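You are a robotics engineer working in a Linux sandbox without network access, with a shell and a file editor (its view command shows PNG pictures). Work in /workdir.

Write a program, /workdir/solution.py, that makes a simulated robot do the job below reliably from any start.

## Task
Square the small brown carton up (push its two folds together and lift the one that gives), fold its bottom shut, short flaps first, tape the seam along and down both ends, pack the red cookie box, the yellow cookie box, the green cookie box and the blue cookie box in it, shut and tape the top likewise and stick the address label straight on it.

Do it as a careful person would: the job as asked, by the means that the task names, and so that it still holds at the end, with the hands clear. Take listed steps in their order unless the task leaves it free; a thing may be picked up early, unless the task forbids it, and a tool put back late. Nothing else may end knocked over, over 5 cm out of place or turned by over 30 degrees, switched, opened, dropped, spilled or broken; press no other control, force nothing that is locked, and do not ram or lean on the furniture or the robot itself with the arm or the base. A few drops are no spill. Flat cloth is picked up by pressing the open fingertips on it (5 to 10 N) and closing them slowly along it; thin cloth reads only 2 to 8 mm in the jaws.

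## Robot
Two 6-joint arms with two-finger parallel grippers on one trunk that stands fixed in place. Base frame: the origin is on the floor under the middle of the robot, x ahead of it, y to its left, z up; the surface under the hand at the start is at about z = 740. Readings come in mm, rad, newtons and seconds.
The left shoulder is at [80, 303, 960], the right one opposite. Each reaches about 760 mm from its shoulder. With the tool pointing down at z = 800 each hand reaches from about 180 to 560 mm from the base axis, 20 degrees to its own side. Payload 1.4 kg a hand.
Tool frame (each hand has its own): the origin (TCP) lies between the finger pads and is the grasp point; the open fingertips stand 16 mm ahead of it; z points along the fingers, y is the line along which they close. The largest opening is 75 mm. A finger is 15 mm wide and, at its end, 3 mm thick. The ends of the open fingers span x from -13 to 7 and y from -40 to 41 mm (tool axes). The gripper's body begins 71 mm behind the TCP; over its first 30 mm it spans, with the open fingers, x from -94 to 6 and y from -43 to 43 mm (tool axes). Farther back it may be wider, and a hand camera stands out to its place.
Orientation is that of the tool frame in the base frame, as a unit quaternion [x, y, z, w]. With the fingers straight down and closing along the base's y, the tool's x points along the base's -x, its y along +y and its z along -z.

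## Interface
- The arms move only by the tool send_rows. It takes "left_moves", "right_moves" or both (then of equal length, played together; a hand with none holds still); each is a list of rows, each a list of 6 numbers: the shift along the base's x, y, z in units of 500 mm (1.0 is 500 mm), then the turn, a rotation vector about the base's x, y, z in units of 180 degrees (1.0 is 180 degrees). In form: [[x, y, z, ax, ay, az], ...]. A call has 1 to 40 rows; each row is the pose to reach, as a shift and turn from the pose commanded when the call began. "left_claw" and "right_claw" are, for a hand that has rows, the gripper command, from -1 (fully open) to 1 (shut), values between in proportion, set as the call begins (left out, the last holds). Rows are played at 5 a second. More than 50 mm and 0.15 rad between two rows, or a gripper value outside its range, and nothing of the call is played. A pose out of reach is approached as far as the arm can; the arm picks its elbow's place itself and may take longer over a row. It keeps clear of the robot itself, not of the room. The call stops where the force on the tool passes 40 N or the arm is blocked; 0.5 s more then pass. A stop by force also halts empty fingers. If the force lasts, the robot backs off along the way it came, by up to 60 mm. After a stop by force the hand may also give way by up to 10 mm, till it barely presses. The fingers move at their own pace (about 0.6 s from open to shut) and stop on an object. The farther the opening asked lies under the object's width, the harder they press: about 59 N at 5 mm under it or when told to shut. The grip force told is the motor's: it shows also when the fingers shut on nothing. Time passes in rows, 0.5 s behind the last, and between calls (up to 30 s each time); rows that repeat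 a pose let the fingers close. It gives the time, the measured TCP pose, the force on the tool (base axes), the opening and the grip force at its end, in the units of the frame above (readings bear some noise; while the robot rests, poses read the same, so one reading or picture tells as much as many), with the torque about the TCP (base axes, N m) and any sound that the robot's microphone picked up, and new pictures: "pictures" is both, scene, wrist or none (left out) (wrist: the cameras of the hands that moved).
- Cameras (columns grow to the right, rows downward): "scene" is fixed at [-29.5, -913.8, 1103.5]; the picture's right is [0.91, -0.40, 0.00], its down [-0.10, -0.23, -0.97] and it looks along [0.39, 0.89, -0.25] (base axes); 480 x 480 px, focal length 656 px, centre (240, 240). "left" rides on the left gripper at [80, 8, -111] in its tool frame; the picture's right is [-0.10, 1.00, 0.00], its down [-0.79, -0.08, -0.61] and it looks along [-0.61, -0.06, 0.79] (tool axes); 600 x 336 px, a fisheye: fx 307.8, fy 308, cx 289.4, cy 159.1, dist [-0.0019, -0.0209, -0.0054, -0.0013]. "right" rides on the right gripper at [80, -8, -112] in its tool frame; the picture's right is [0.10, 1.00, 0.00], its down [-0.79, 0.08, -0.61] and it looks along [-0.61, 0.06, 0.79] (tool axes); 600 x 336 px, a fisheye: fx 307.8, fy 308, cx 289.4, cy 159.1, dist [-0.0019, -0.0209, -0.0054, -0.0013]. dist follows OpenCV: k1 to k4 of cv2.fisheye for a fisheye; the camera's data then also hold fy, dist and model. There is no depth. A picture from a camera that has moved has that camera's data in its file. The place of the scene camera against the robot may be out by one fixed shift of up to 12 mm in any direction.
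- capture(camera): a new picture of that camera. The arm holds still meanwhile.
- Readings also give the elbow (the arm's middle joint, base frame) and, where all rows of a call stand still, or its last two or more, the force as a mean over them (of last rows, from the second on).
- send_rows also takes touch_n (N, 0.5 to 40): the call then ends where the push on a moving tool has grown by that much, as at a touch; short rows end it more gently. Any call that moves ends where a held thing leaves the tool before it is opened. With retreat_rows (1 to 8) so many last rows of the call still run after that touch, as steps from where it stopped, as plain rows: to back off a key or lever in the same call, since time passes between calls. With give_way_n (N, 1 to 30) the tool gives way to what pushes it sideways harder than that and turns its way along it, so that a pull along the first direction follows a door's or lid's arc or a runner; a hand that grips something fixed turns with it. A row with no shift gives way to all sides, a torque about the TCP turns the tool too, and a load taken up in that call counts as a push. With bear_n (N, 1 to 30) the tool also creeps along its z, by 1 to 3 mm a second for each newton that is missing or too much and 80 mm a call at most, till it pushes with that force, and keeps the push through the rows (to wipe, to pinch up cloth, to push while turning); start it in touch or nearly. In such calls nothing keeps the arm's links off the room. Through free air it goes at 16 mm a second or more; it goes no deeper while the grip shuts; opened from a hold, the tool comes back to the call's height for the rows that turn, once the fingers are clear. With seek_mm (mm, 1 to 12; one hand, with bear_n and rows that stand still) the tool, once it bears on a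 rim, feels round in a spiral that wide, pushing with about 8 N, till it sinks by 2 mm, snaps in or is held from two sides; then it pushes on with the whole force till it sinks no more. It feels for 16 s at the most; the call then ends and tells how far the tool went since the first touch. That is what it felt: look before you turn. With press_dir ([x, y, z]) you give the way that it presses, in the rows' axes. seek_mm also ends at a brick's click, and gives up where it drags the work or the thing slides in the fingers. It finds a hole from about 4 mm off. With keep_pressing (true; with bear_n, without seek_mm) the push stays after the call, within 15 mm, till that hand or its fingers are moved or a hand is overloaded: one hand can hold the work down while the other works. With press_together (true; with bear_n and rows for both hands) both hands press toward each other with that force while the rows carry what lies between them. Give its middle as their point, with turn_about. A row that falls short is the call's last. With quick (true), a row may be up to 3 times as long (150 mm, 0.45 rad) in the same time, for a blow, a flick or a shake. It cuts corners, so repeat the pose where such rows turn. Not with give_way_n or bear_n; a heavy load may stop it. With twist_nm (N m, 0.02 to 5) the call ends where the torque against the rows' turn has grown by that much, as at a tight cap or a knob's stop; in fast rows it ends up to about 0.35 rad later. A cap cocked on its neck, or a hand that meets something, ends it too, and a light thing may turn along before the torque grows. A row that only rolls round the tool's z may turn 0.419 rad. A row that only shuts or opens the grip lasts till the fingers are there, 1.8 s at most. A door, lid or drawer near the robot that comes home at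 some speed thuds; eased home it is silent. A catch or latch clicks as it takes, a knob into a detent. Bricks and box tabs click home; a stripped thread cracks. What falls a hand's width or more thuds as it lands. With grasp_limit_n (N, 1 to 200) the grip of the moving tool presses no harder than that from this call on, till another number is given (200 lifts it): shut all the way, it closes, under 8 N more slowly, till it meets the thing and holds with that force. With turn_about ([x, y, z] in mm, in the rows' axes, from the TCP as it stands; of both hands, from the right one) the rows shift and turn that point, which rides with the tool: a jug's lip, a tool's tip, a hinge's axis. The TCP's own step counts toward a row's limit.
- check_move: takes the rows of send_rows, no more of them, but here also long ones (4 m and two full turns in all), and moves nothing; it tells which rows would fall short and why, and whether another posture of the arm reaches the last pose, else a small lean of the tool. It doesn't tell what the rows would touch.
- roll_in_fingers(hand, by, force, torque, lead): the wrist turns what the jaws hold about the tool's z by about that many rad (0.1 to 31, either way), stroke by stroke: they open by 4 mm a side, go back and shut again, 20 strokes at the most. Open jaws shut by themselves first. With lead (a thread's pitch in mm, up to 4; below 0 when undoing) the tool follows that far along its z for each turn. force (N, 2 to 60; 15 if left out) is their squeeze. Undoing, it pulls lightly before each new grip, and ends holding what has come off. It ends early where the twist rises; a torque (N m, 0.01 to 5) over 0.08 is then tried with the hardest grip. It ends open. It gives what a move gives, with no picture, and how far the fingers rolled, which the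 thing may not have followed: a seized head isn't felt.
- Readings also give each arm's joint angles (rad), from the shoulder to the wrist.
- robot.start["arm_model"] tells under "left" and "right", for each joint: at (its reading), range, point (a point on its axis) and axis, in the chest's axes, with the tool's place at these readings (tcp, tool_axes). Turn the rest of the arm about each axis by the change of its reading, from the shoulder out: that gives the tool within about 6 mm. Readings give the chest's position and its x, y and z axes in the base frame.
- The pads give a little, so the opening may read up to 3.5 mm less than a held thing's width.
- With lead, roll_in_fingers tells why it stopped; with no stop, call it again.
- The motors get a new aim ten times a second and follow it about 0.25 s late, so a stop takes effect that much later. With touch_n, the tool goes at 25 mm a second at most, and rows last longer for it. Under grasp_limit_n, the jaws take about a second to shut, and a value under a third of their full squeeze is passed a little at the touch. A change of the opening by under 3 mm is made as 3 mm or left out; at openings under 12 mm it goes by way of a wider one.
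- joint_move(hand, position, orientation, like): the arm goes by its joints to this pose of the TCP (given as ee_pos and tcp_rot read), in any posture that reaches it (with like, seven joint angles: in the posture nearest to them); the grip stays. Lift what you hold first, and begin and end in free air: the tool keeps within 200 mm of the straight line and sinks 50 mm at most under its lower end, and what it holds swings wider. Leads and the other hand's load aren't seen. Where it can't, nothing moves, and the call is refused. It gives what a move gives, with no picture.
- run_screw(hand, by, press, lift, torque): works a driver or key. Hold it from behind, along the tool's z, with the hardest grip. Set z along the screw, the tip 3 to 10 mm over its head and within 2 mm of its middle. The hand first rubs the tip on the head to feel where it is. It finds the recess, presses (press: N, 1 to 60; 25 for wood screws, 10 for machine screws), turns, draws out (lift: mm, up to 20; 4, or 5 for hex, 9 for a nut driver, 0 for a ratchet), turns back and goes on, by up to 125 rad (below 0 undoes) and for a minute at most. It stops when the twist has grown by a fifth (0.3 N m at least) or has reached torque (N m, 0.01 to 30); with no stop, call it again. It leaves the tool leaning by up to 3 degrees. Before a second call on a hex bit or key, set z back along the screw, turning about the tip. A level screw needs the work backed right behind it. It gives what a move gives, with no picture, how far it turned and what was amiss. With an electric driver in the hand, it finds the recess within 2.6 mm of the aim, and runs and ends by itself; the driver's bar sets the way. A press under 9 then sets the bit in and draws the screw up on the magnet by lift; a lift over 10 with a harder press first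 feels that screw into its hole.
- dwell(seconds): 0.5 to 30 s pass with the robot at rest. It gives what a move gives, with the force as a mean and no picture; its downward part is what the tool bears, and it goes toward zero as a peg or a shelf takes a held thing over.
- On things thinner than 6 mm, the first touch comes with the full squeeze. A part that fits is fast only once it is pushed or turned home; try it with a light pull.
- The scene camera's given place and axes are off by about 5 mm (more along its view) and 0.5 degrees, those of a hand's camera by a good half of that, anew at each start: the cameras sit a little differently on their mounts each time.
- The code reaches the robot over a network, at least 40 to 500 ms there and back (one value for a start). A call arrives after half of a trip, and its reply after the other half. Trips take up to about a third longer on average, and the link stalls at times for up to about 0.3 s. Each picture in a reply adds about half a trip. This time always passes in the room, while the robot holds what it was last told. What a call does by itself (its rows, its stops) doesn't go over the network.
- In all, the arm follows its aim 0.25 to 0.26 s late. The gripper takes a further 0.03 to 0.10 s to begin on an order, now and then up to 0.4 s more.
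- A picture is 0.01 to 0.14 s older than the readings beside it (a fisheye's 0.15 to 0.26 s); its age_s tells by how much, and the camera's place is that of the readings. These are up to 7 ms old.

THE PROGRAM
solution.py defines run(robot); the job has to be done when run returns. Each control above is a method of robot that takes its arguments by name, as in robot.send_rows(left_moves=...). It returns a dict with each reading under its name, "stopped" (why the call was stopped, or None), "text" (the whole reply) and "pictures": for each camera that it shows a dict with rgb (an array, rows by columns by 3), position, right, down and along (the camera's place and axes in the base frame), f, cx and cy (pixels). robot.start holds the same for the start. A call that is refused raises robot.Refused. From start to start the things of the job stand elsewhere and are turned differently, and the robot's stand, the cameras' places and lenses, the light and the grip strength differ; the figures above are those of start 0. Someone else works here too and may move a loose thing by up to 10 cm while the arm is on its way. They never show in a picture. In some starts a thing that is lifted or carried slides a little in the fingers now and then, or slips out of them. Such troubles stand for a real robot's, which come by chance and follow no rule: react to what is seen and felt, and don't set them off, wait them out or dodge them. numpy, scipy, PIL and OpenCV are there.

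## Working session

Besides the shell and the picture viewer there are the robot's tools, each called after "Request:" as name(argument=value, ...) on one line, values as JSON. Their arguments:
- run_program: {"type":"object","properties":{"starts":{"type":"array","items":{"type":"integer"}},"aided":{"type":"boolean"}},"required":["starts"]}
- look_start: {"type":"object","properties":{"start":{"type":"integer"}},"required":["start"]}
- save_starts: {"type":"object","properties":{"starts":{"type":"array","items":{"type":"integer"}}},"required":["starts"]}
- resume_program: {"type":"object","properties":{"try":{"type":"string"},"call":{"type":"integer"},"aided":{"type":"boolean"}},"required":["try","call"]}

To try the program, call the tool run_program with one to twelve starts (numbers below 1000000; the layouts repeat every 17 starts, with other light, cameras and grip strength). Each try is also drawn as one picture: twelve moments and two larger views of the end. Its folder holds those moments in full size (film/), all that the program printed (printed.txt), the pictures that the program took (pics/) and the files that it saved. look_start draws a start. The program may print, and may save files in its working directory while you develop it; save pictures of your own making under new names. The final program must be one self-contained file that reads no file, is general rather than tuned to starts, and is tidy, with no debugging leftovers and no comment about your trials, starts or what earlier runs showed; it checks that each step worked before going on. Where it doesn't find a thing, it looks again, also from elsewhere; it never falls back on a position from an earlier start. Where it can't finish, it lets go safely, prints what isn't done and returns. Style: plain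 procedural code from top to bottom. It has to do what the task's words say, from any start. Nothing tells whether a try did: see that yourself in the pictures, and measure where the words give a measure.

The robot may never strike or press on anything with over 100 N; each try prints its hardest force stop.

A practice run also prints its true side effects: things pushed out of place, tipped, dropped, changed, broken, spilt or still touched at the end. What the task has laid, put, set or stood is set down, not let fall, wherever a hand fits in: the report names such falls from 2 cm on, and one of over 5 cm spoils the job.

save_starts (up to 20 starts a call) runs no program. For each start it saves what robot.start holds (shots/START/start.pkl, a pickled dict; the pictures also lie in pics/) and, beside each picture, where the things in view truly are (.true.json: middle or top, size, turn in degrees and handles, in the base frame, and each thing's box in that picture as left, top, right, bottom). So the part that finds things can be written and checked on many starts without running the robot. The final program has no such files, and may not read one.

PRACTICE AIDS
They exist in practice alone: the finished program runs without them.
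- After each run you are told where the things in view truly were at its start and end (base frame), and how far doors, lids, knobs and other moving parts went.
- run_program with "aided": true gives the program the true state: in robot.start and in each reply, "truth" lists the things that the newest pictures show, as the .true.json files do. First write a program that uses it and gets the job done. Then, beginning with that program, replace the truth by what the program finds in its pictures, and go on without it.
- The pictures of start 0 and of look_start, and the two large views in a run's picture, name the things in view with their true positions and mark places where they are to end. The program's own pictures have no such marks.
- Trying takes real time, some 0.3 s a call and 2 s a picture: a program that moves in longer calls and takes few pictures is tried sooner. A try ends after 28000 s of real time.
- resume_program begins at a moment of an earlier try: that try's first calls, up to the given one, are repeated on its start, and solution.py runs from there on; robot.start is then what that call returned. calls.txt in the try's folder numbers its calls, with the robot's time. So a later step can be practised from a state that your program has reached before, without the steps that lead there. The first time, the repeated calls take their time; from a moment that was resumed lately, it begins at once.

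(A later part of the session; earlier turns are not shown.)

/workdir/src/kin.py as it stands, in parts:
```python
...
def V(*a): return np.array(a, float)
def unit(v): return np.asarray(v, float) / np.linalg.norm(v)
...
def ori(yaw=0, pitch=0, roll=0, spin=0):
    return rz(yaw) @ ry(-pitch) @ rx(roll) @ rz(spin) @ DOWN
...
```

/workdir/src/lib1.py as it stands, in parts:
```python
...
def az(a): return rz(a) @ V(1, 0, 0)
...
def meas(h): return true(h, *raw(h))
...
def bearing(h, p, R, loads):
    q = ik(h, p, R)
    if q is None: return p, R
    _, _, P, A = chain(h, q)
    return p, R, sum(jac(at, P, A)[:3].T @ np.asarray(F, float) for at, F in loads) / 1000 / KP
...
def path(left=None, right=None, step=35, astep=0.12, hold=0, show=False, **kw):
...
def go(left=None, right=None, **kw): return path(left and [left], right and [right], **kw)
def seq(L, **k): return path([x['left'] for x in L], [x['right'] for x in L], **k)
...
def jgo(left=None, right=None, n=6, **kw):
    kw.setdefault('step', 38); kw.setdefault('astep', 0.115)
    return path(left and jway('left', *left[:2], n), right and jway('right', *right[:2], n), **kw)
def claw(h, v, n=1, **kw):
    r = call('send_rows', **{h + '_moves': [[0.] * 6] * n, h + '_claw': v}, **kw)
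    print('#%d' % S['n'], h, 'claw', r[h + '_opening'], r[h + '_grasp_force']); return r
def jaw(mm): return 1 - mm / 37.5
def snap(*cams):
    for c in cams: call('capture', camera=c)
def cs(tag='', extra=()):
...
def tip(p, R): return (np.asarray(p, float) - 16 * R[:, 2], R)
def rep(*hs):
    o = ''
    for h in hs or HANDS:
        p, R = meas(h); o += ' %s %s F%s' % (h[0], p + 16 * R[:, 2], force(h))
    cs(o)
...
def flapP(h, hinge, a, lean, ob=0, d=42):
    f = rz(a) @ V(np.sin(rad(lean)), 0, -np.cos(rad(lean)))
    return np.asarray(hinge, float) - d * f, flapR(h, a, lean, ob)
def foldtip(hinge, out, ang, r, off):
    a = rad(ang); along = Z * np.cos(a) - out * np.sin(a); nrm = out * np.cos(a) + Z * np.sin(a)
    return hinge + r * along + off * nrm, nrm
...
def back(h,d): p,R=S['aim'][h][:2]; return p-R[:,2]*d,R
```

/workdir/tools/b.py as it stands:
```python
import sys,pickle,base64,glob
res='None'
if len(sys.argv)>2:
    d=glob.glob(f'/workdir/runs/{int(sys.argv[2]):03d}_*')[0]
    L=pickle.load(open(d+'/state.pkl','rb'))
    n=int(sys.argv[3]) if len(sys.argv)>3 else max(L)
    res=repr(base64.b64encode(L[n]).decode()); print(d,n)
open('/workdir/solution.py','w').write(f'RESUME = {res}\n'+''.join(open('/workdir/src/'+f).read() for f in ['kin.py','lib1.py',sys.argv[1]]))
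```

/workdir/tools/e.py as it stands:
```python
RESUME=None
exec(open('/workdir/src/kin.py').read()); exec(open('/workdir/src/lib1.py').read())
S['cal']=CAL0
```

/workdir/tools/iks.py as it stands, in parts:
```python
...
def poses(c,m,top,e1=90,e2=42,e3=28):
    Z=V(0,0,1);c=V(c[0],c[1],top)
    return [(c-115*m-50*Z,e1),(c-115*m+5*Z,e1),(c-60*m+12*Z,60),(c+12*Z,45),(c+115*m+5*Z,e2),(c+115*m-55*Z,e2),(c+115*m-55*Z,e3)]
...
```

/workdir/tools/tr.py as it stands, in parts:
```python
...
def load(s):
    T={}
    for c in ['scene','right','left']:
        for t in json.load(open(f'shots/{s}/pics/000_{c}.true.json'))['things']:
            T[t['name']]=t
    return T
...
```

Request:
resume_program(try="052_start0", call=35, aided=true)

```text
start 0: the program ran to its end; ended at 82 s after 13 calls; force stops 0; side effects: post carton left bottom is still touched; post carton front bottom is still touched; post carton right bottom is still touched; picture: runs/054_start0/film.png
truly, at the start (base frame, mm): small brown carton middle [350.0, 84.0, 741.0], turned -99.0 degrees; red cookie box middle [305.0, 311.0, 759.0], turned -77.0 degrees; small brown carton inside top [306.0, 91.0, 818.0], turned -99.0 degrees; yellow cookie box middle [413.0, 425.0, 759.0], turned -144.0 degrees; green cookie box middle [437.0, 292.0, 759.0], turned -54.0 degrees; blue cookie box middle [534.0, 454.0, 759.0], turned 179.0 degrees; address label middle [371.0, -434.0, 815.0], turned -90.0 degrees; small brown carton back bottom flap middle [239.0, -50.0, 750.0], turned to 0.0 degrees (shut 90.0, open 0.0); small brown carton back wall middle [326.0, -64.0, 750.0], turned to 178.0 degrees (shut 90.0, open 0.0); small brown carton right wall middle [322.0,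 -89.0, 744.0], turned to 2.0 degrees (shut 90.0, open 0.0); small brown carton front bottom flap middle [263.0, 98.0, 741.0], turned to 0.0 degrees (shut 90.0, open 0.0); small brown carton left bottom flap middle [271.0, 122.0, 748.0], turned to 0.0 degrees (shut 90.0, open 0.0); small brown carton left wall middle [354.0, 108.0, 748.0], turned to 2.0 degrees (shut 90.0, open 0.0); small brown carton back top flap middle [413.0, -78.0, 750.0], turned to 0.0 degrees (shut 90.0, open 0.0); small brown carton right top flap middle [405.0, -103.0, 744.0], turned to -0.0 degrees (shut 90.0, open 0.0); small brown carton front top flap middle [437.0, 70.0, 741.0], turned to 0.0 degrees (shut 90.0, open 0.0)
truly, at the end (base frame, mm): small brown carton middle [280.0, 2.0, 867.0], turned -68.0 degrees; red cookie box middle [305.0, 311.0, 759.0], turned -77.0 degrees; yellow cookie box middle [413.0, 425.0, 759.0], turned -144.0 degrees; green cookie box middle [437.0, 292.0, 759.0], turned -54.0 degrees; blue cookie box middle [534.0, 454.0, 759.0], turned 179.0 degrees; address label middle [371.0, -434.0, 815.0], turned -90.0 degrees; small brown carton left bottom flap middle [319.0, 97.0, 950.0], turned to 1.0 degrees (shut 90.0, open 0.0); small brown carton right bottom flap middle [395.0, -89.0, 952.0], turned to 2.1 degrees (shut 90.0, open 0.0); small brown carton left wall middle [319.0, 97.0, 866.0], turned to 67.3 degrees (shut 90.0, open 0.0); small brown carton front bottom flap middle [281.0, 3.0, 955.0], turned to 0.0 degrees (shut 90.0, open 0.0); small brown carton right wall middle [395.0, -92.0, 868.0], turned to 67.3 degrees (shut 90.0, open 0.0); small brown carton back bottom flap middle [433.0, 4.0, 954.0], turned to 1.0 degrees (shut 90.0, open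 0.0); small brown carton left top flap middle [318.0, 96.0, 781.0], turned to 0.0 degrees (shut 90.0, open 0.0); small brown carton back wall middle [433.0, 3.0, 866.0], turned to 112.7 degrees (shut 90.0, open 0.0); small brown carton front top flap middle [280.0, 2.0, 779.0], turned to 1.4 degrees (shut 90.0, open 0.0); small brown carton right top flap middle [394.0, -93.0, 783.0], turned to -0.0 degrees (shut 90.0, open 0.0)
truly, parts that move: small brown carton back bottom flap turns from 90 (shut) to 0 (open) degrees: 0 at the start, 0 to 1 on the way, 1 at the end; small brown carton back wall turns from 90 (shut) to 0 (open) degrees: 178 at the start, 91.2 to 178 on the way, 112.7 at the end; small brown carton right wall turns from 90 (shut) to 0 (open) degrees: 2 at the start, 2 to 88.8 on the way, 67.3 at the end; small brown carton front bottom flap turns from 90 (shut) to 0 (open) degrees: 0 at the start, 0 to 0 on the way, 0 at the end; small brown carton left bottom flap turns from 90 (shut) to 0 (open) degrees: 0 at the start, -0.6 to 1 on the way, 1 at the end; small brown carton left wall turns from 90 (shut) to 0 (open) degrees: 2 at the start, 2 to 88.8 on the way, 67.3 at the end; small brown carton back top flap turns from 90 (shut) to 0 (open) degrees: 0 at the start, 0 to 0.2 on the way, 0.2 at the end; small brown carton right top flap turns from 90 (shut) to 0 (open) degrees: -0 at the start, -0 to -0 on the way, -0 at the end
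#37  r [ 319.3 -120.8  966.2] F[-1.7 -1.2  0.3] mid [322.  -6. 866.] y-88 t90 th=87.4 Bb=1 
#38  r [ 319.8 -116.2  966.2] F[ 1.  -1.6  0.8] mid [322.  -6. 866.] y-88 t90 th=87.4 Bb=1 
#39  r [ 319.6 -113.3  965.6] F[ 0.2 -0.9  0.6] mid [322.  -6. 866.] y-88 t90 th=87.4 Bb=1 
#40  r [ 319.5 -110.8  965.2] F[-0.6 -1.1  0.1] mid [323.  -6. 866.] y-88 t90 th=87.2 Bb=1 Rb=1 
#41  r [ 319.1 -108.9  964.4] F[-0.2 -0.2  1.1] mid [331.  -5. 866.] y-83 t90 th=82.6 Bb=1 Rb=2 
#42  r [ 319.3 -106.3  964.2] F[ 0.  -0.8  0.7] mid [338.  -4. 866.] y-79 t90 th=78.6 Bb=1 Rb=2 
#43  r [ 319.3 -102.5  964.3] F[-0.8 -1.2  1.2] mid [346.  -2. 866.] y-74 t90 th=74 Bb=1 Rb=2 
#44  r [319.1 -98.8 963.5] F[ 1.2 -1.9  0.9] mid [352.   0. 866.] y-71 t90 th=70.5 Bb=1 Rb=2 
#45  r [318.9 -92.4 964.4] F[ 0.7 -0.7  0.3] mid [356.   2. 866.] y-68 t90 th=67.8 Bb=1 Ft=1 Rb=2 
#46  r [319.8 -89.  964. ] F[-0.4 -0.2  0.7] mid [357.   2. 867.] y-68 t91 th=67.3 Bb=1 Ft=1 Lb=1 Rb=2 
calls 48
```

```bash
cd /workdir; cat > src/p1.py <<'EOF'
def main():
    c=V(320,-6,914); a=-90; h='right'
    g=-1; u=az(a); n=az(a+90)
    def P(x,r,off=0,F=0,up=0,ro=10,d=75):
        t,nn=foldtip(c-g*100*u+n*(75-d)-2*Z,-g*u,x,r,off); t=t+Z*up; R=ori(0,15,ro)
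        return bearing(h,*tip(t+37.5*R[:,1],R),[(t,-F*nn)])
    jgo(**{h:P(0,55,off=20,up=60),h+'_claw':-1})
    for off in (15,7,4,1,-2,-6,-10,-15,-20):
        go(right=P(0,55,off=off),hold=1,step=3 if off<10 else 20); rep(h)
    for x in (35,50,70,90):
        go(right=P(x,58,off=3,F=2),hold=1,step=6); rep(h)
    snap('scene','right')
EOF
python3 tools/b.py p1.py 52 35
```

```text
/workdir/runs/052_start0 35
```

Request:
resume_program(try="052_start0", call=35, aided=true)

```text
start 0: the program ran to its end; ended at 85 s after 16 calls; force stops 0; side effects: post carton left bottom is still touched; post carton right bottom is still touched; picture: runs/055_start0/film.png
truly, at the start (base frame, mm): small brown carton middle [350.0, 84.0, 741.0], turned -99.0 degrees; red cookie box middle [305.0, 311.0, 759.0], turned -77.0 degrees; small brown carton inside top [306.0, 91.0, 818.0], turned -99.0 degrees; yellow cookie box middle [413.0, 425.0, 759.0], turned -144.0 degrees; green cookie box middle [437.0, 292.0, 759.0], turned -54.0 degrees; blue cookie box middle [534.0, 454.0, 759.0], turned 179.0 degrees; address label middle [371.0, -434.0, 815.0], turned -90.0 degrees; small brown carton back bottom flap middle [239.0, -50.0, 750.0], turned to 0.0 degrees (shut 90.0, open 0.0); small brown carton back wall middle [326.0, -64.0, 750.0], turned to 178.0 degrees (shut 90.0, open 0.0); small brown carton right wall middle [322.0, -89.0, 744.0], turned to 2.0 degrees (shut 90.0, open 0.0); small brown carton front bottom flap middle [263.0, 98.0, 741.0], turned to 0.0 degrees (shut 90.0, open 0.0); small brown carton left bottom flap middle [271.0, 122.0, 748.0], turned to 0.0 degrees (shut 90.0, open 0.0); small brown carton left wall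 middle [354.0, 108.0, 748.0], turned to 2.0 degrees (shut 90.0, open 0.0); small brown carton back top flap middle [413.0, -78.0, 750.0], turned to 0.0 degrees (shut 90.0, open 0.0); small brown carton right top flap middle [405.0, -103.0, 744.0], turned to -0.0 degrees (shut 90.0, open 0.0); small brown carton front top flap middle [437.0, 70.0, 741.0], turned to 0.0 degrees (shut 90.0, open 0.0)
truly, at the end (base frame, mm): small brown carton middle [247.0, 6.0, 866.0], turned -87.0 degrees; red cookie box middle [305.0, 311.0, 759.0], turned -77.0 degrees; small brown carton inside top [323.0, 10.0, 910.0], turned -87.0 degrees; yellow cookie box middle [413.0, 425.0, 759.0], turned -144.0 degrees; green cookie box middle [437.0, 292.0, 759.0], turned -54.0 degrees; blue cookie box middle [534.0, 454.0, 759.0], turned 179.0 degrees; address label middle [371.0, -434.0, 815.0], turned -90.0 degrees; small brown carton left bottom flap middle [318.0, 105.0, 950.0], turned to 2.8 degrees (shut 90.0, open 0.0); small brown carton right bottom flap middle [329.0, -75.0, 944.0], turned to 33.5 degrees (shut 90.0, open 0.0); small brown carton front bottom flap middle [247.0, 6.0, 954.0], turned to 0.0 degrees (shut 90.0, open 0.0); small brown carton left wall middle [318.0, 107.0, 866.0], turned to 87.0 degrees (shut 90.0, open 0.0); small brown carton back bottom flap middle [399.0, 6.0, 953.0], turned to 1.0 degrees (shut 90.0, open 0.0); small brown carton right wall middle [329.0, -96.0, 866.0], turned to 87.0 degrees (shut 90.0, open 0.0); small brown carton back wall middle [400.0, 6.0, 865.0], turned to 93.1 degrees (shut 90.0, open 0.0); small brown carton left top flap middle [318.0, 107.0, 781.0], turned to 0.0 degrees (shut 90.0, open 0.0); small brown carton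 right top flap middle [328.0, -96.0, 781.0], turned to -0.0 degrees (shut 90.0, open 0.0)
truly, parts that move: small brown carton back bottom flap turns from 90 (shut) to 0 (open) degrees: 0 at the start, 0 to 1 on the way, 1 at the end; small brown carton back wall turns from 90 (shut) to 0 (open) degrees: 178 at the start, 91.4 to 178 on the way, 93.1 at the end; small brown carton right wall turns from 90 (shut) to 0 (open) degrees: 2 at the start, 2 to 88.6 on the way, 87 at the end; small brown carton front bottom flap turns from 90 (shut) to 0 (open) degrees: 0 at the start, 0 to 0 on the way, 0 at the end; small brown carton left bottom flap turns from 90 (shut) to 0 (open) degrees: 0 at the start, 0 to 2.8 on the way, 2.8 at the end; small brown carton left wall turns from 90 (shut) to 0 (open) degrees: 2 at the start, 2 to 88.6 on the way, 87 at the end; small brown carton back top flap turns from 90 (shut) to 0 (open) degrees: 0 at the start, 0 to 0.2 on the way, 0.2 at the end; small brown carton right top flap turns from 90 (shut) to 0 (open) degrees: -0 at the start, -0 to -0 on the way, -0 at the end
#37  r [318.4 -84.6 973.8] F[0.2 0.  0.8] mid [323.  -6. 866.] y-87 t90 th=87.1 Bb=1 
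#38  r [319.2 -76.1 973. ] F[-1.8 -1.1 -1. ] mid [323.  -6. 866.] y-87 t90 th=87.1 Bb=1 
#39  r [318.  -74.  972.9] F[-1.5 -1.3 -1.2] mid [323.  -6. 866.] y-87 t90 th=87.1 Bb=1 
#40  r [318.3 -71.1 972.8] F[-2.  -1.6 -1.5] mid [323.  -6. 866.] y-87 t90 th=87.1 Bb=1 
#41  r [318.5 -69.7 972.5] F[-0.1 -1.5 -1.5] mid [323.  -6. 866.] y-87 t90 th=87.1 Bb=1 Rb=1 
#42  r [318.4 -67.6 972.3] F[-1.  -2.4 -1.7] mid [324.  -4. 866.] y-87 t90 th=87.1 Bb=1 Rb=2 
#43  r [318.3 -65.7 971.8] F[-1.  -1.9 -0.5] mid [324.  -4. 866.] y-87 t90 th=87.1 Bb=1 Rb=4 
#44  r [317.8 -62.5 971.6] F[ 0.  -1.9 -0.6] mid [323.  -2. 866.] y-87 t90 th=87.1 Bb=1 Rb=6 
#45  r [317.9 -59.5 971.1] F[-1.1 -3.1 -0.4] mid [324.  -0. 866.] y-87 t90 th=87.1 Bb=1 Lb=1 Rb=6 
#46  r [317.7 -45.3 968.4] F[-1.  -4.7  3.1] mid [323.   6. 866.] y-87 t90 th=87 Bb=1 Lb=3 Rb=14 
#47  r [317.7 -37.3 960.3] F[-0.7 -3.7  2.7] mid [323.   6. 866.] y-87 t90 th=87 Bb=1 Lb=3 Rb=26 
#48 r at [313.7 -35.4 971.6] err [ -0.5 -17.1  15.4] [-1.7 -0.5 -0.5] F [ 0.5 -2.3  4.9] op 75.0
     right hand out of reach, approached as far as the arm can: row 2 (row 2: the arm would meet the other arm; short by 5.0 mm and 0.0 rad)
#48  r [317.9 -33.1 956.3] F[ 0.5 -2.3  4.9] mid [324.   6. 866.] y-87 t90 th=87 Bb=1 Lb=3 Rb=34 
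#49 r at [313.7 -35.4 971.6] err [ -0.5 -21.6  35.1] [-1.7 -0.5 -0.5] F [-0.2 -2.7  3.6] op 75.0
     right hand out of reach, approached as far as the arm can: row 1 (row 1: the arm would meet the other arm; short by 12.0 mm and 0.017 rad)
#49  r [317.9 -33.1 956.3] F[-0.2 -2.7  3.6] mid [324.   6. 866.] y-87 t90 th=87 Bb=1 Lb=3 Rb=34 
calls 51
```

```bash
cd /workdir
cat > src/p1.py <<'EOF'
def short(h,c,a,d0,d1,top=150):
    g=1 if h=='left' else -1; u=az(a); n=az(a+90); w=40
    def P(x,r,off=0,F=0,up=0):
        t,nn=foldtip(c-g*100*u+n*(75-np.interp(x,(45,110),(d0,d1)))-2*Z,-g*u,x,r,off+3); t=t+Z*up
        R=ori(a+90,np.interp(x,(90,150),(15,5)),-g*np.interp(x,(80,150),(38,14)))
        return bearing(h,*tip(t-g*w/2*R[:,1],R),[(t,-F*nn)])
    jgo(**{h:P(0,60,off=25,up=50),h+'_claw':jaw(w)})
    go(**{h:P(0,60,off=10)},hold=1); rep(h)
    for x,r in ((8,60),(25,60),(45,60),(70,58),(90,55),(110,50),(130,47),(top,45)):
        go(**{h:P(x,r,F=min(2+x/20,4))},hold=1,step=8); rep(h)
    path(**{h:[P(x,48) for x in (135,110,85)]+[P(70,45,up=75)]},step=15); rep(h)
def main():
    c=V(321,-6,914); a=-89
    short('right',c,a,75,75)
    def G(c,a,b,F=0):
        H=c+az(a+90)*76.5+az(a)*76
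        p,R=flapP('right',H,a+90,b,50,50); return bearing('right',p,R,[(H,-F*Z)])
    g=G(c,a,0)
    jgo(right=(g[0]-g[1][:,2]*70,g[1]),right_claw=jaw(28)); go(right=g,hold=1); cs(); go(right=G(c,a,0,2),right_claw=1,hold=3); cs()
    claw('left',jaw(30),3); go(left=back('left',70)); cs()
    short('left',c,a,35,70)
    snap('scene')
EOF
python3 tools/b.py p1.py 52 35
```

```text
/workdir/runs/052_start0 35
```

Request:
resume_program(try="052_start0", call=35, aided=true)

```text
start 0: the program ran to its end; ended at 110 s after 28 calls; force stops 0; side effects: post carton front bottom is still touched; post carton right bottom is still touched; picture: runs/056_start0/film.png
truly, at the start (base frame, mm): small brown carton middle [350.0, 84.0, 741.0], turned -99.0 degrees; red cookie box middle [305.0, 311.0, 759.0], turned -77.0 degrees; small brown carton inside top [306.0, 91.0, 818.0], turned -99.0 degrees; yellow cookie box middle [413.0, 425.0, 759.0], turned -144.0 degrees; green cookie box middle [437.0, 292.0, 759.0], turned -54.0 degrees; blue cookie box middle [534.0, 454.0, 759.0], turned 179.0 degrees; address label middle [371.0, -434.0, 815.0], turned -90.0 degrees; small brown carton back bottom flap middle [239.0, -50.0, 750.0], turned to 0.0 degrees (shut 90.0, open 0.0); small brown carton back wall middle [326.0, -64.0, 750.0], turned to 178.0 degrees (shut 90.0, open 0.0); small brown carton right wall middle [322.0, -89.0, 744.0], turned to 2.0 degrees (shut 90.0, open 0.0); small brown carton front bottom flap middle [263.0, 98.0, 741.0], turned to 0.0 degrees (shut 90.0, open 0.0); small brown carton left bottom flap middle [271.0, 122.0, 748.0], turned to 0.0 degrees (shut 90.0, open 0.0); small brown carton left wall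 middle [354.0, 108.0, 748.0], turned to 2.0 degrees (shut 90.0, open 0.0); small brown carton back top flap middle [413.0, -78.0, 750.0], turned to 0.0 degrees (shut 90.0, open 0.0); small brown carton right top flap middle [405.0, -103.0, 744.0], turned to -0.0 degrees (shut 90.0, open 0.0); small brown carton front top flap middle [437.0, 70.0, 741.0], turned to 0.0 degrees (shut 90.0, open 0.0)
truly, at the end (base frame, mm): small brown carton middle [309.0, -23.0, 880.0], turned -37.0 degrees; red cookie box middle [305.0, 311.0, 759.0], turned -77.0 degrees; small brown carton inside top [357.0, 43.0, 915.0], turned -37.0 degrees; yellow cookie box middle [413.0, 425.0, 759.0], turned -144.0 degrees; green cookie box middle [437.0, 292.0, 759.0], turned -54.0 degrees; blue cookie box middle [534.0, 454.0, 759.0], turned 179.0 degrees; address label middle [371.0, -434.0, 815.0], turned -90.0 degrees; small brown carton right bottom flap middle [468.0, -53.0, 957.0], turned to -5.3 degrees (shut 90.0, open 0.0); small brown carton left bottom flap middle [306.0, 70.0, 956.0], turned to 5.3 degrees (shut 90.0, open 0.0); small brown carton front bottom flap middle [314.0, -15.0, 967.0], turned to -1.4 degrees (shut 90.0, open 0.0); small brown carton right wall middle [461.0, -57.0, 873.0], turned to 56.2 degrees (shut 90.0, open 0.0); small brown carton back bottom flap middle [458.0, 39.0, 952.0], turned to -1.2 degrees (shut 90.0, open 0.0); small brown carton back wall middle [452.0, 30.0, 865.0], turned to 123.8 degrees (shut 90.0, open 0.0); small brown carton left wall middle [300.0, 65.0, 872.0], turned to 56.2 degrees (shut 90.0, open 0.0); small brown carton right top flap middle [456.0, -66.0, 789.0], turned to -1.3 degrees (shut 90.0, open 0.0); small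 brown carton front top flap middle [302.0, -34.0, 793.0], turned to -4.7 degrees (shut 90.0, open 0.0)
truly, parts that move: small brown carton back bottom flap turns from 90 (shut) to 0 (open) degrees: 0 at the start, -1.5 to 1 on the way, -1.2 at the end; small brown carton back wall turns from 90 (shut) to 0 (open) degrees: 178 at the start, 91.4 to 178 on the way, 123.8 at the end; small brown carton right wall turns from 90 (shut) to 0 (open) degrees: 2 at the start, 2 to 88.6 on the way, 56.2 at the end; small brown carton front bottom flap turns from 90 (shut) to 0 (open) degrees: 0 at the start, -10.7 to 0 on the way, -1.4 at the end; small brown carton left bottom flap turns from 90 (shut) to 0 (open) degrees: 0 at the start, 0 to 22.3 on the way, 5.3 at the end; small brown carton left wall turns from 90 (shut) to 0 (open) degrees: 2 at the start, 2 to 88.6 on the way, 56.2 at the end; small brown carton back top flap turns from 90 (shut) to 0 (open) degrees: 0 at the start, 0 to 1.2 on the way, 1.1 at the end; small brown carton right top flap turns from 90 (shut) to 0 (open) degrees: -0 at the start, -1.3 to -0 on the way, -1.3 at the end
  25. 866.] y-67 t90 th=66 Bb=-2 Fb=-11 Lb=6 Rb=2 
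#43  r [329.2 -52.2 913.2] F[ 1.4 -3.9  7.1] mid [353.  24. 865.] y-68 t90 th=66.9 Bb=-1 Fb=-6 Lb=6 
#44  r [325.3 -59.6 898.8] F[-2.2 -2.1  7.6] mid [352.  23. 865.] y-69 t90 th=67.8 Bb=-1 Fb=-4 Lb=5 Rb=2 
#45  r [329.  -64.5 898.4] F[-2.2 -1.7 11.2] mid [354.  24. 865.] y-67 t90 th=66.3 Bb=-1 Fb=-3 Lb=5 Rb=3 
#46  r [ 316.   -62.3 1001.9] F[ 0.8 -0.6 -2.7] mid [346.  -4. 902.] y-72 t96 th=73.5 Bb=-1 Fb=-4 Lb=22 Rb=-17 
#47 r at [ 318.1  -80.7 1012. ] err [-81.7  53.6   3. ] [ -7.5  43.6 -58.8] F [-1.2 -2.1 -2.5] op 28.3
    stopped in row 3 (right hand): the held thing left the tool; the commanded pose is now the measured one
#48 r at [ 332.5  -83.4 1001.2] err [-66.3  -2.8  37.2] [ -6.7  35.7 -48.4] F [-0.2 -1.3  1. ] op 27.7
    stopped in row 3 (right hand): the held thing left the tool; the commanded pose is now the measured one
#48  mid [356.  10. 872.] y-67 t92 th=67.5 Bb=-1 Fb=-1 Ft=-1 Lb=7 Rb=-4 
#49 r at [394.2 -85.3 963.3] err [-4.6 -4.6 -0.7] [-0.4  2.  -1.1] F [-1.4 -1.   0.5] op 0.0
    stopped in row 11 (right hand): the held thing left the tool; the commanded pose is now the measured one
#49  mid [366.  28. 866.] y-61 t90 th=63 Bb=-1 Fb=-1 Lb=4 Rb=-7 Rt=-1 
#50 left claw 30.1 0.1
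#51  mid [366.  28. 865.] y-61 t90 th=63.3 Bb=-1 Bt=1 Fb=-1 Lb=5 Rb=-7 Rt=-1 
#53  l [355.5 109.  988.2] F[1.2 0.4 1.3] mid [366.  28. 865.] y-61 t90 th=63.3 Bb=-1 Bt=1 Fb=-1 Lb=5 Rb=-7 Rt=-1 
#54  l [354.3  85.5 989.8] F[-1.1  1.6 -0.5] mid [369.  24. 865.] y-57 t90 th=61.5 Bb=-1 Bt=1 Fb=-2 Lb=8 Rb=-5 Rt=-1 
#55  l [354.3  67.6 986.1] F[0.3 1.5 0.4] mid [382.  16. 865.] y-48 t90 th=52.3 Bb=-1 Bt=1 Fb=-3 Lb=9 Rb=-5 Rt=-1 
#56  l [351.2  53.3 966.7] F[-0.2  0.6  1. ] mid [386.   8. 865.] y-40 t90 th=44.8 Bb=-1 Fb=-4 Lb=8 Rb=-5 Rt=-1 
#57  l [338.4  46.8 939.3] F[1.6 0.9 1.4] mid [388.   2. 865.] y-36 t90 th=42.9 Bb=-1 Fb=-3 Ft=-5 Lb=7 Rb=-4 
#58  l [333.3  45.5 923.7] F[ 0.5 -0.4  2.2] mid [387.  -0. 866.] y-36 t90 th=41.3 Bb=-1 Fb=-1 Ft=-4 Lb=2 Rb=-4 
#59  l [323.1  53.  907.3] F[-1.1  1.6  4.7] mid [386.   4. 868.] y-37 t91 th=46.2 Bb=-1 Fb=-2 Ft=-4 Lb=5 Rb=-6 
#60  l [320.8  56.4 904.8] F[-0.5  1.   9.1] mid [387.   5. 868.] y-37 t91 th=46.6 Bb=-1 Fb=-4 Ft=-6 Lb=8 Rb=-6 
#61  l [318.9  66.4 903.2] F[-1.4  0.4 12. ] mid [388.   7. 868.] y-39 t91 th=48.1 Bb=-1 Fb=-5 Ft=-9 Lb=10 Rb=-6 
#62  l [ 343.    53.2 1022.3] F[-0.8  1.  -0.7] mid [380.   4. 872.] y-37 t97 th=56.2 Bb=-1 Fb=-1 Ft=-5 Lb=5 Rb=-5 Rt=-1 
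calls 63
```

```bash
cd /workdir; head -12 runs/056_start0/printed.txt; python3 tools/v.py -c 4 -s 0.8 f1 f2 f3 f4 f5 f6 f7 f8
```

```text
#37  r [ 320.1 -102.9  984. ] F[-1.4 -0.9  0.7] mid [322.  -6. 866.] y-88 t90 th=87.7 Bb=1 Ft=1 
#38  r [318.8 -81.7 985.5] F[ 0.2 -2.4 -0.9] mid [322.  -3. 867.] y-88 t90 th=87.9 Bb=1 Ft=1 Lb=1 Rb=6 
#39  r [319.6 -67.7 980.3] F[ 0.7 -2.6  1.2] mid [322.   4. 866.] y-87 t90 th=87.5 Bb=1 Ft=1 Lb=2 Rb=13 
#40  r [317.5 -56.8 958.8] F[ 1.  -3.2  0.2] mid [350.  18. 866.] y-71 t90 th=70.5 Ft=1 Lb=4 Rb=8 
#41  r [324.7 -49.2 943.2] F[ 1.  -5.4  4.9] mid [354.  24. 866.] y-68 t90 th=66.2 Bb=-1 Fb=-6 Lb=5 Rb=9 
#42  r [328.  -50.7 922.3] F[ 2.2 -4.4  6. ] mid [354.  25. 866.] y-67 t90 th=66 Bb=-2 Fb=-11 Lb=6 Rb=2 
#43  r [329.2 -52.2 913.2] F[ 1.4 -3.9  7.1] mid [353.  24. 865.] y-68 t90 th=66.9 Bb=-1 Fb=-6 Lb=6 
#44  r [325.3 -59.6 898.8] F[-2.2 -2.1  7.6] mid [352.  23. 865.] y-69 t90 th=67.8 Bb=-1 Fb=-4 Lb=5 Rb=2 
#45  r [329.  -64.5 898.4] F[-2.2 -1.7 11.2] mid [354.  24. 865.] y-67 t90 th=66.3 Bb=-1 Fb=-3 Lb=5 Rb=3 
#46  r [ 316.   -62.3 1001.9] F[ 0.8 -0.6 -2.7] mid [346.  -4. 902.] y-72 t96 th=73.5 Bb=-1 Fb=-4 Lb=22 Rb=-17 
#47 r at [ 318.1  -80.7 1012. ] err [-81.7  53.6   3. ] [ -7.5  43.6 -58.8] F [-1.2 -2.1 -2.5] op 28.3
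    stopped in row 3 (right hand): the held thing left the tool; the commanded pose is now the measured one
/workdir/runs/056_start0 ['088_scene'] (2048, 640)
```

View /workdir/view/a.png

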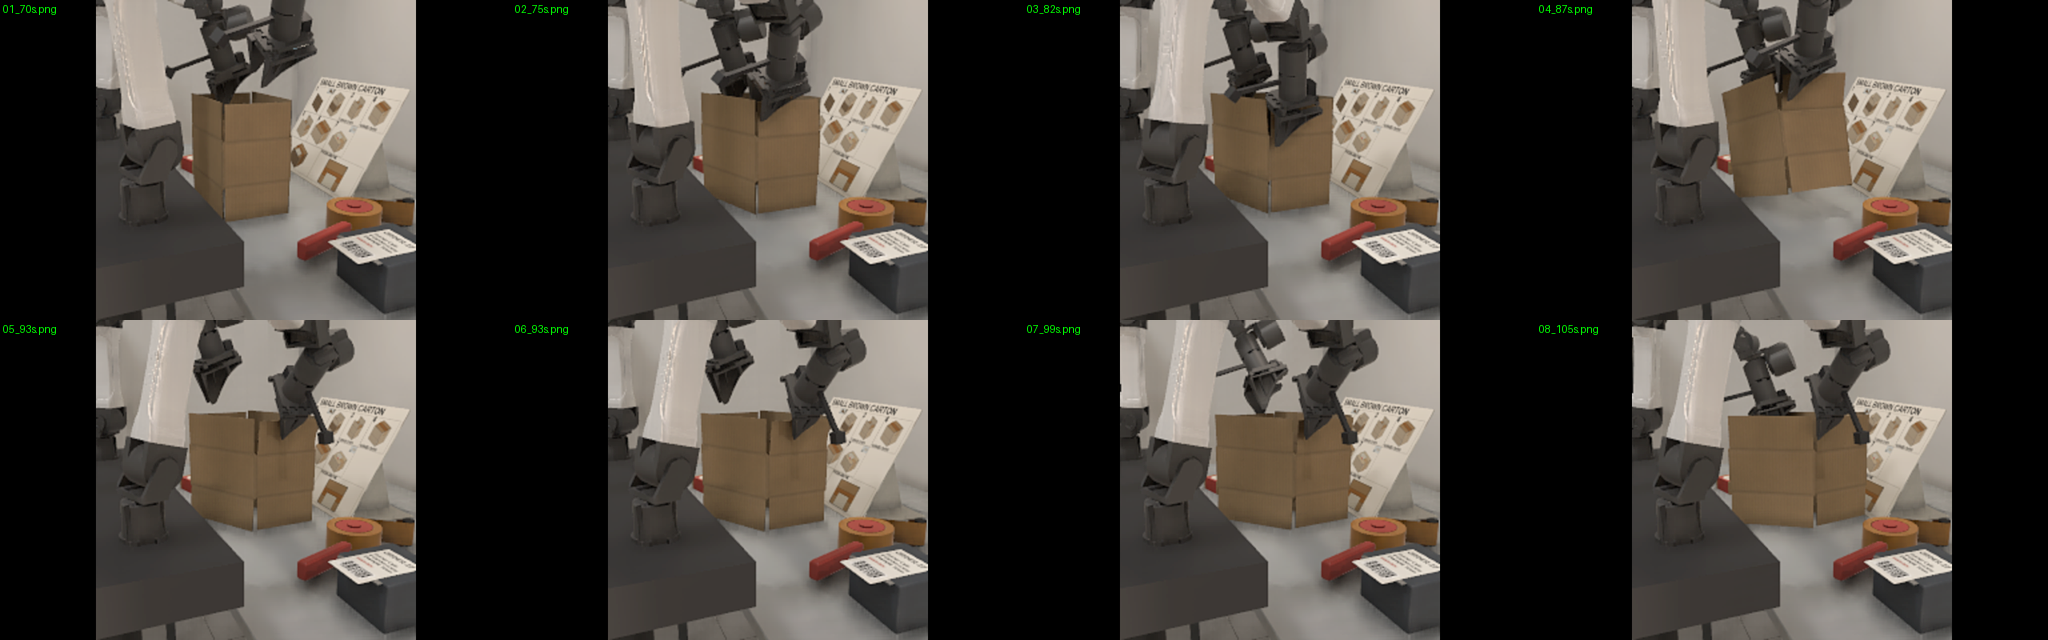

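```bash
cd /workdir
cat > src/p1.py <<'EOF'
def short(h,c,a,d0,d1,hold,top=150):
    g=1 if h=='left' else -1; u=az(a); n=az(a+90); o='right' if g>0 else 'left'
    def P(x,r,off=0,M=0,up=0,w=75):
        t,nn=foldtip(c-g*100*u+n*(75-np.interp(x,(45,110),(d0,d1)))-2*Z,-g*u,x,r,off+3); t=t+Z*up
        R=ori(a+90,np.interp(x,(90,150),(15,5)),-g*np.interp(x,(90,150),(25,14))); F=-M/r*nn
        return {h:bearing(h,*tip(t-g*w/2*R[:,1],R),[(t,F)]),o:bearing(o,*hold,[(hold[0],-F*V(1,1,0)-3*Z)])}
    jgo(**{h:P(0,45,off=20,up=60)[h],h+'_claw':-1})
    go(**P(0,45,off=8),hold=1); rep(h)
    for x,r in ((5,47),(20,50),(35,54),(50,56),(70,54),(90,48)):
        go(**P(x,r,M=190),hold=1,step=6); rep(h)
    for w in (45,15):
        go(**P(92,48,M=190,w=w),**{h+'_claw':jaw(w)},hold=1,step=8); rep(h)
    for x,r in ((110,48),(130,46),(top,45)):
        go(**P(x,r,M=190,w=15),hold=1,step=8); rep(h)
    seq([P(x,48,w=15) for x in (135,110,85)]+[P(70,45,up=75,w=15)],step=15); rep(h)
def main():
    c=V(321,-6,914); a=-89
    short('right',c,a,75,75,S['aim']['left'][:2])
    if S['T']['c right bottom flap']['now']<70: return
    def G(c,a,b,F=0):
        H=c+az(a+90)*76.5+az(a)*76
        p,R=flapP('right',H,a+90,b,50,50); return bearing('right',p,R,[(H,-F*Z)])
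    g=G(c,a,0)
    jgo(right=(g[0]-g[1][:,2]*70,g[1]),right_claw=jaw(28)); go(right=g,hold=1); cs(); go(right=G(c,a,0,2),right_claw=1,hold=3); cs()
    claw('left',jaw(30),3); go(left=back('left',70)); cs()
    short('left',c,a,60,70,g[:2])
    snap('scene')
EOF
python3 tools/b.py p1.py 52 35
```

```text
/workdir/runs/052_start0 35
```

Request:
resume_program(try="052_start0", call=35, aided=true)

```text
start 0: the program ran to its end; ended at 119 s after 34 calls; force stops 0; side effects: post carton back bottom is still touched; picture: runs/057_start0/film.png
truly, at the start (base frame, mm): small brown carton middle [350.0, 84.0, 741.0], turned -99.0 degrees; red cookie box middle [305.0, 311.0, 759.0], turned -77.0 degrees; small brown carton inside top [306.0, 91.0, 818.0], turned -99.0 degrees; yellow cookie box middle [413.0, 425.0, 759.0], turned -144.0 degrees; green cookie box middle [437.0, 292.0, 759.0], turned -54.0 degrees; blue cookie box middle [534.0, 454.0, 759.0], turned 179.0 degrees; address label middle [371.0, -434.0, 815.0], turned -90.0 degrees; small brown carton back bottom flap middle [239.0, -50.0, 750.0], turned to 0.0 degrees (shut 90.0, open 0.0); small brown carton back wall middle [326.0, -64.0, 750.0], turned to 178.0 degrees (shut 90.0, open 0.0); small brown carton right wall middle [322.0, -89.0, 744.0], turned to 2.0 degrees (shut 90.0, open 0.0); small brown carton front bottom flap middle [263.0, 98.0, 741.0], turned to 0.0 degrees (shut 90.0, open 0.0); small brown carton left bottom flap middle [271.0, 122.0, 748.0], turned to 0.0 degrees (shut 90.0, open 0.0); small brown carton left wall middle [354.0, 108.0, 748.0], turned to 2.0 degrees (shut 90.0, open 0.0); small brown carton back top flap middle [413.0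, -78.0, 750.0], turned to 0.0 degrees (shut 90.0, open 0.0); small brown carton right top flap middle [405.0, -103.0, 744.0], turned to -0.0 degrees (shut 90.0, open 0.0); small brown carton front top flap middle [437.0, 70.0, 741.0], turned to 0.0 degrees (shut 90.0, open 0.0)
truly, at the end (base frame, mm): small brown carton middle [251.0, 3.0, 866.0], turned -90.0 degrees; red cookie box middle [305.0, 311.0, 759.0], turned -77.0 degrees; small brown carton inside top [328.0, 3.0, 910.0], turned -90.0 degrees; yellow cookie box middle [413.0, 425.0, 759.0], turned -144.0 degrees; green cookie box middle [437.0, 292.0, 759.0], turned -54.0 degrees; blue cookie box middle [534.0, 454.0, 759.0], turned 179.0 degrees; address label middle [371.0, -434.0, 815.0], turned -90.0 degrees; small brown carton back bottom flap middle [404.0, -3.0, 952.0], turned to 1.0 degrees (shut 90.0, open 0.0); small brown carton left bottom flap middle [327.0, 72.0, 935.0], turned to 51.7 degrees (shut 90.0, open 0.0); small brown carton right bottom flap middle [330.0, -64.0, 918.0], turned to 79.5 degrees (shut 90.0, open 0.0); small brown carton front bottom flap middle [252.0, 3.0, 954.0], turned to -0.2 degrees (shut 90.0, open 0.0); small brown carton right wall middle [328.0, -101.0, 865.0], turned to 87.5 degrees (shut 90.0, open 0.0); small brown carton back wall middle [404.0, -3.0, 864.0], turned to 92.5 degrees (shut 90.0, open 0.0); small brown carton left wall middle [328.0, 102.0, 865.0], turned to 87.5 degrees (shut 90.0, open 0.0); small brown carton right top flap middle [327.0, -101.0, 781.0], turned to -0.0 degrees (shut 90.0, open 0.0); small brown carton back top flap middle [397.0, -3.0, 777.0], turned to 10.5 degrees (shut 90.0, open 0.0)
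truly, parts that move: small brown carton back bottom flap turns from 90 (shut) to 0 (open) degrees: 0 at the start, -4.3 to 3.6 on the way, 1 at the end; small brown carton back wall turns from 90 (shut) to 0 (open) degrees: 178 at the start, 87.5 to 178 on the way, 92.5 at the end; small brown carton right wall turns from 90 (shut) to 0 (open) degrees: 2 at the start, 2 to 92.5 on the way, 87.5 at the end; small brown carton front bottom flap turns from 90 (shut) to 0 (open) degrees: 0 at the start, -0.2 to 0 on the way, -0.2 at the end; small brown carton left bottom flap turns from 90 (shut) to 0 (open) degrees: 0 at the start, 0 to 91.1 on the way, 51.7 at the end; small brown carton left wall turns from 90 (shut) to 0 (open) degrees: 2 at the start, 2 to 92.5 on the way, 87.5 at the end; small brown carton back top flap turns from 90 (shut) to 0 (open) degrees: 0 at the start, 0 to 17.1 on the way, 10.5 at the end; small brown carton right top flap turns from 90 (shut) to 0 (open) degrees: -0 at the start, -0 to -0 on the way, -0 at the end
t90 th=86.4 Bb=1 Lb=2 Rb=14 
#40  r [317.9 -51.5 968.8] F[-0.1 -5.9  1.8] mid [324.  -4. 866.] y-87 t90 th=86.6 Bb=1 Lb=2 Rb=23 
#41  r [316.2 -39.5 960. ] F[-0.7 -4.4  2.3] mid [324.  -4. 865.] y-88 t90 th=87.2 Lb=1 Rb=42 
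#42  r [316.7 -29.  945.5] F[ 0.  -1.7  3.3] mid [324.  -4. 865.] y-88 t90 th=87.2 Lb=1 Rb=67 
#43  r [318.3 -27.2 926.3] F[0.3 0.3 4.2] mid [324.  -2. 865.] y-88 t90 th=87.4 Bb=-1 Lb=1 Rb=94 
#44  r [318.  -34.1 919.8] F[1.8 2.7 3.1] mid [324.  -2. 865.] y-88 t90 th=87.5 Lb=1 Rb=94 
#45  r [318.8 -47.1 914.8] F[0.6 1.2 2.5] mid [324.  -2. 865.] y-88 t90 th=87.5 Lb=1 Rb=93 
#46  r [319.3 -52.  898.7] F[-1.8  0.6  2. ] mid [324.  -2. 865.] y-88 t90 th=87.5 Ft=1 Lb=1 Rb=112 
#47  r [319.2 -62.5 883.4] F[-1.9  2.3  1.4] mid [324.  -2. 865.] y-88 t90 th=87.5 Bb=-2 Ft=1 Lb=1 Rb=133 
#48  r [320.  -74.8 875.3] F[-2.5  3.1  1.1] mid [325.  -4. 865.] y-87 t90 th=86.7 Bb=-4 Ft=1 Lb=1 Rb=151 
#49  r [ 320.5  -58.8 1006.1] F[ 0.1  0.1 -0.6] mid [324.  -4. 865.] y-88 t90 th=87.4 Bb=-2 Ft=1 Rb=96 
#51  mid [324.  -4. 865.] y-88 t90 th=87.4 Bb=-2 Rb=94 
#52  mid [321.  -4. 865.] y-89 t90 th=89.2 Rb=80 
#53 left claw 30.0 0.1
#54  mid [321.  -2. 865.] y-89 t90 th=87.7 Rb=80 
#56  l [330.9  71.9 970.7] F[-0.3  1.1  0.9] mid [321.  -2. 865.] y-89 t90 th=87.4 Rb=80 
#57  l [329.4  52.2 974.6] F[-1.1  3.8 -2.4] mid [321.  -8. 866.] y-89 t90 th=92.5 Lb=9 Rb=80 
#58  l [329.9  48.  972.3] F[0.1 4.2 1.3] mid [321.  -8. 865.] y-89 t90 th=92.5 Lb=14 Rb=80 
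#59  l [330.7  38.7 968.6] F[-1.9  5.   0.7] mid [321.  -8. 865.] y-89 t90 th=92.5 Lb=25 Rb=80 
#60  l [331.3  27.5 961.6] F[-0.1  3.9  1.9] mid [321.  -8. 865.] y-89 t90 th=92.5 Lb=41 Rb=80 
#61  l [331.5  15.8 946. ] F[0.6 2.2 3.4] mid [321.  -8. 865.] y-89 t90 th=92.5 Lb=66 Rb=80 
#62  l [331.6  13.2 932.9] F[ 0.1 -0.5  7.8] mid [321.  -8. 865.] y-89 t90 th=92.4 Ft=1 Lb=84 Rb=80 
#63  l [329.5  21.8 926.4] F[ 0.2 -1.9  5.5] mid [320.  -6. 865.] y-89 t90 th=91.6 Ft=1 Lb=86 Rb=80 
#64  l [329.6  32.4 920.1] F[ 0.  -2.8  4.7] mid [321.  -6. 865.] y-89 t90 th=91 Ft=1 Lb=86 Rb=80 
#65  l [333.6  34.7 918.2] F[-3.6 -0.1 10. ] mid [324.  -4. 865.] y-89 t90 th=90 Bb=1 Bt=4 Lb=87 Rb=80 
#66  l [343.4  39.  914.1] F[-3.1 -2.2 12.5] mid [334.  -0. 865.] y-91 t91 th=89.1 Bb=2 Bt=12 Lb=90 Rb=80 
#67  l [350.1  42.7 910.6] F[-4.7 -4.  13.9] mid [340.   2. 864.] y-92 t91 th=87.9 Bb=4 Bt=17 Lb=91 Rb=80 
#68  l [ 330.6   46.3 1005.3] F[-0.3 -0.3 -1. ] mid [328.   0. 865.] y-90 t91 th=87.5 Bb=1 Bt=10 Lb=52 Rb=80 
calls 69
```

```bash
cd /workdir
cat > src/p1.py <<'EOF'
def main():
    cam=S['pics']['scene']; o=V(*cam['position']); print(o)
    p=V(230,-440,1000); d=unit((p-o)*V(1,1,0)); a=np.degrees(np.arctan2(d[1],d[0]))
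    jgo(right=(p+Z*30,ori(a-90,0))); go(right=(p,ori(a-90,0)),hold=2,pictures='scene',right_claw=-1); out={1:meas('right')}
    go(right=(p,ori(a-90,0)),hold=4,pictures='scene',right_claw=1); out[2]=meas('right')
    go(right=(p,ori(a,0)),hold=2,pictures='scene'); out[3]=meas('right')
    go(right=(p,ori(a,0)),hold=4,pictures='scene',right_claw=-1); out[4]=meas('right')
    pickle.dump(out,open('poses.pkl','wb'))
EOF
python3 tools/b.py p1.py
```

```text
(no output)
```

Request:
run_program(starts=[0], aided=true)

```text
start 0: the program ran to its end; ended at 13 s after 5 calls; force stops 0; side effects: none; picture: runs/058_start0/film.png
truly, at the start (base frame, mm): small brown carton middle [350.0, 84.0, 741.0], turned -99.0 degrees; red cookie box middle [305.0, 311.0, 759.0], turned -77.0 degrees; small brown carton inside top [306.0, 91.0, 818.0], turned -99.0 degrees; yellow cookie box middle [413.0, 425.0, 759.0], turned -144.0 degrees; green cookie box middle [437.0, 292.0, 759.0], turned -54.0 degrees; blue cookie box middle [534.0, 454.0, 759.0], turned 179.0 degrees; address label middle [371.0, -434.0, 815.0], turned -90.0 degrees; small brown carton back bottom flap middle [239.0, -50.0, 750.0], turned to 0.0 degrees (shut 90.0, open 0.0); small brown carton back wall middle [326.0, -64.0, 750.0], turned to 178.0 degrees (shut 90.0, open 0.0); small brown carton right wall middle [322.0, -89.0, 744.0], turned to 2.0 degrees (shut 90.0, open 0.0); small brown carton front bottom flap middle [263.0, 98.0, 741.0], turned to 0.0 degrees (shut 90.0, open 0.0); small brown carton left bottom flap middle [271.0, 122.0, 748.0], turned to 0.0 degrees (shut 90.0, open 0.0); small brown carton left wall middle [354.0, 108.0, 748.0], turned to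 2.0 degrees (shut 90.0, open 0.0); small brown carton back top flap middle [413.0, -78.0, 750.0], turned to 0.0 degrees (shut 90.0, open 0.0); small brown carton right top flap middle [405.0, -103.0, 744.0], turned to -0.0 degrees (shut 90.0, open 0.0); small brown carton front top flap middle [437.0, 70.0, 741.0], turned to 0.0 degrees (shut 90.0, open 0.0)
truly, at the end (base frame, mm): small brown carton middle [350.0, 84.0, 741.0], turned -99.0 degrees; red cookie box middle [305.0, 311.0, 759.0], turned -77.0 degrees; small brown carton inside top [306.0, 91.0, 818.0], turned -99.0 degrees; yellow cookie box middle [413.0, 425.0, 759.0], turned -144.0 degrees; green cookie box middle [437.0, 292.0, 759.0], turned -54.0 degrees; blue cookie box middle [534.0, 454.0, 759.0], turned 179.0 degrees; address label middle [371.0, -434.0, 815.0], turned -90.0 degrees; label feeder middle [397.0, -434.0, 777.0], turned -90.0 degrees; small brown carton left bottom flap middle [271.0, 122.0, 748.0], turned to 0.0 degrees (shut 90.0, open 0.0); small brown carton left wall middle [354.0, 108.0, 748.0], turned to 2.0 degrees (shut 90.0, open 0.0); small brown carton front bottom flap middle [263.0, 98.0, 741.0], turned to 0.0 degrees (shut 90.0, open 0.0); small brown carton left top flap middle [437.0, 95.0, 748.0], turned to 0.0 degrees (shut 90.0, open 0.0); red tape gun middle [444.0, -260.0, 769.0], turned 20.0 degrees; small brown carton front top flap middle [437.0, 70.0, 741.0], turned to 0.0 degrees (shut 90.0, open 0.0); small brown carton right wall middle [322.0, -89.0, 744.0], turned to 2.0 degrees (shut 90.0, open 0.0)
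truly, parts that move: small brown carton back bottom flap turns from 90 (shut) to 0 (open) degrees: 0 at the start, 0 to 0 on the way, 0 at the end; small brown carton back wall turns from 90 (shut) to 0 (open) degrees: 178 at the start, 178 to 178 on the way, 178 at the end; small brown carton right wall turns from 90 (shut) to 0 (open) degrees: 2 at the start, 2 to 2 on the way, 2 at the end; small brown carton front bottom flap turns from 90 (shut) to 0 (open) degrees: 0 at the start, 0 to 0 on the way, 0 at the end; small brown carton left bottom flap turns from 90 (shut) to 0 (open) degrees: 0 at the start, 0 to 0 on the way, 0 at the end; small brown carton left wall turns from 90 (shut) to 0 (open) degrees: 2 at the start, 2 to 2 on the way, 2 at the end; small brown carton back top flap turns from 90 (shut) to 0 (open) degrees: 0 at the start, 0 to 0 on the way, 0 at the end; small brown carton right top flap turns from 90 (shut) to 0 (open) degrees: -0 at the start, -0 to -0 on the way, -0 at the end
[ -29.5 -913.8 1103.5]
!! margin right -4 [-35.   3.  91.  92.  89.  -6.] row 15 of 16
calls 5
```

```bash
cd /workdir; cat > /tmp/t.py <<'EOF'
exec(open('/workdir/tools/e.py').read())
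import glob,json
from PIL import Image
d='runs/058_start0'; P=pickle.load(open(d+'/poses.pkl','rb')); F=sorted(glob.glob(d+'/pics/*_scene.png'))[1:]
out=[]
for k,f in zip((1,2,3,4),F):
    c=json.load(open(f[:-4]+'.json')); im=np.asarray(Image.open(f).convert('RGB')); p,R=P[k]
    ax=0 if k<3 else 1; s=2.2
    u=np.arange(-130,130,1/s); v=np.arange(-230,40,1/s); U,W=np.meshgrid(u,v)
    X=p+U[...,None]*R[:,ax]+W[...,None]*R[:,2]+(0 if ax==0 else -30*R[:,0])-np.array(c['position'])
    z=X@np.array(c['along']); px=c['cx']+c['f']*(X@np.array(c['right']))/z; py=c['cy']+c['f']*(X@np.array(c['down']))/z
    o=cv2.remap(im,px.astype('f4'),py.astype('f4'),cv2.INTER_CUBIC); o=(255*(o/255.)**.6).astype('u1').copy()
    for x in range(-120,130,20):
        cv2.line(o,(int((x+130)*s),0),(int((x+130)*s),8),(0,255,0)); cv2.putText(o,str(x),(int((x+130)*s)-10,20),0,.3,(0,255,0))
        for y in range(-220,40,20): cv2.circle(o,(int((x+130)*s),int((y+230)*s)),1,(255,0,0),-1)
    for y in range(-220,40,20): cv2.putText(o,str(y),(0,int((y+230)*s)+3),0,.3,(0,255,0))
    out.append(o)
Image.fromarray(np.vstack([np.hstack(out[:2]),np.hstack(out[2:])])).save('view/a.png')
EOF
python3 /tmp/t.py
```

```text
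(no output)
```

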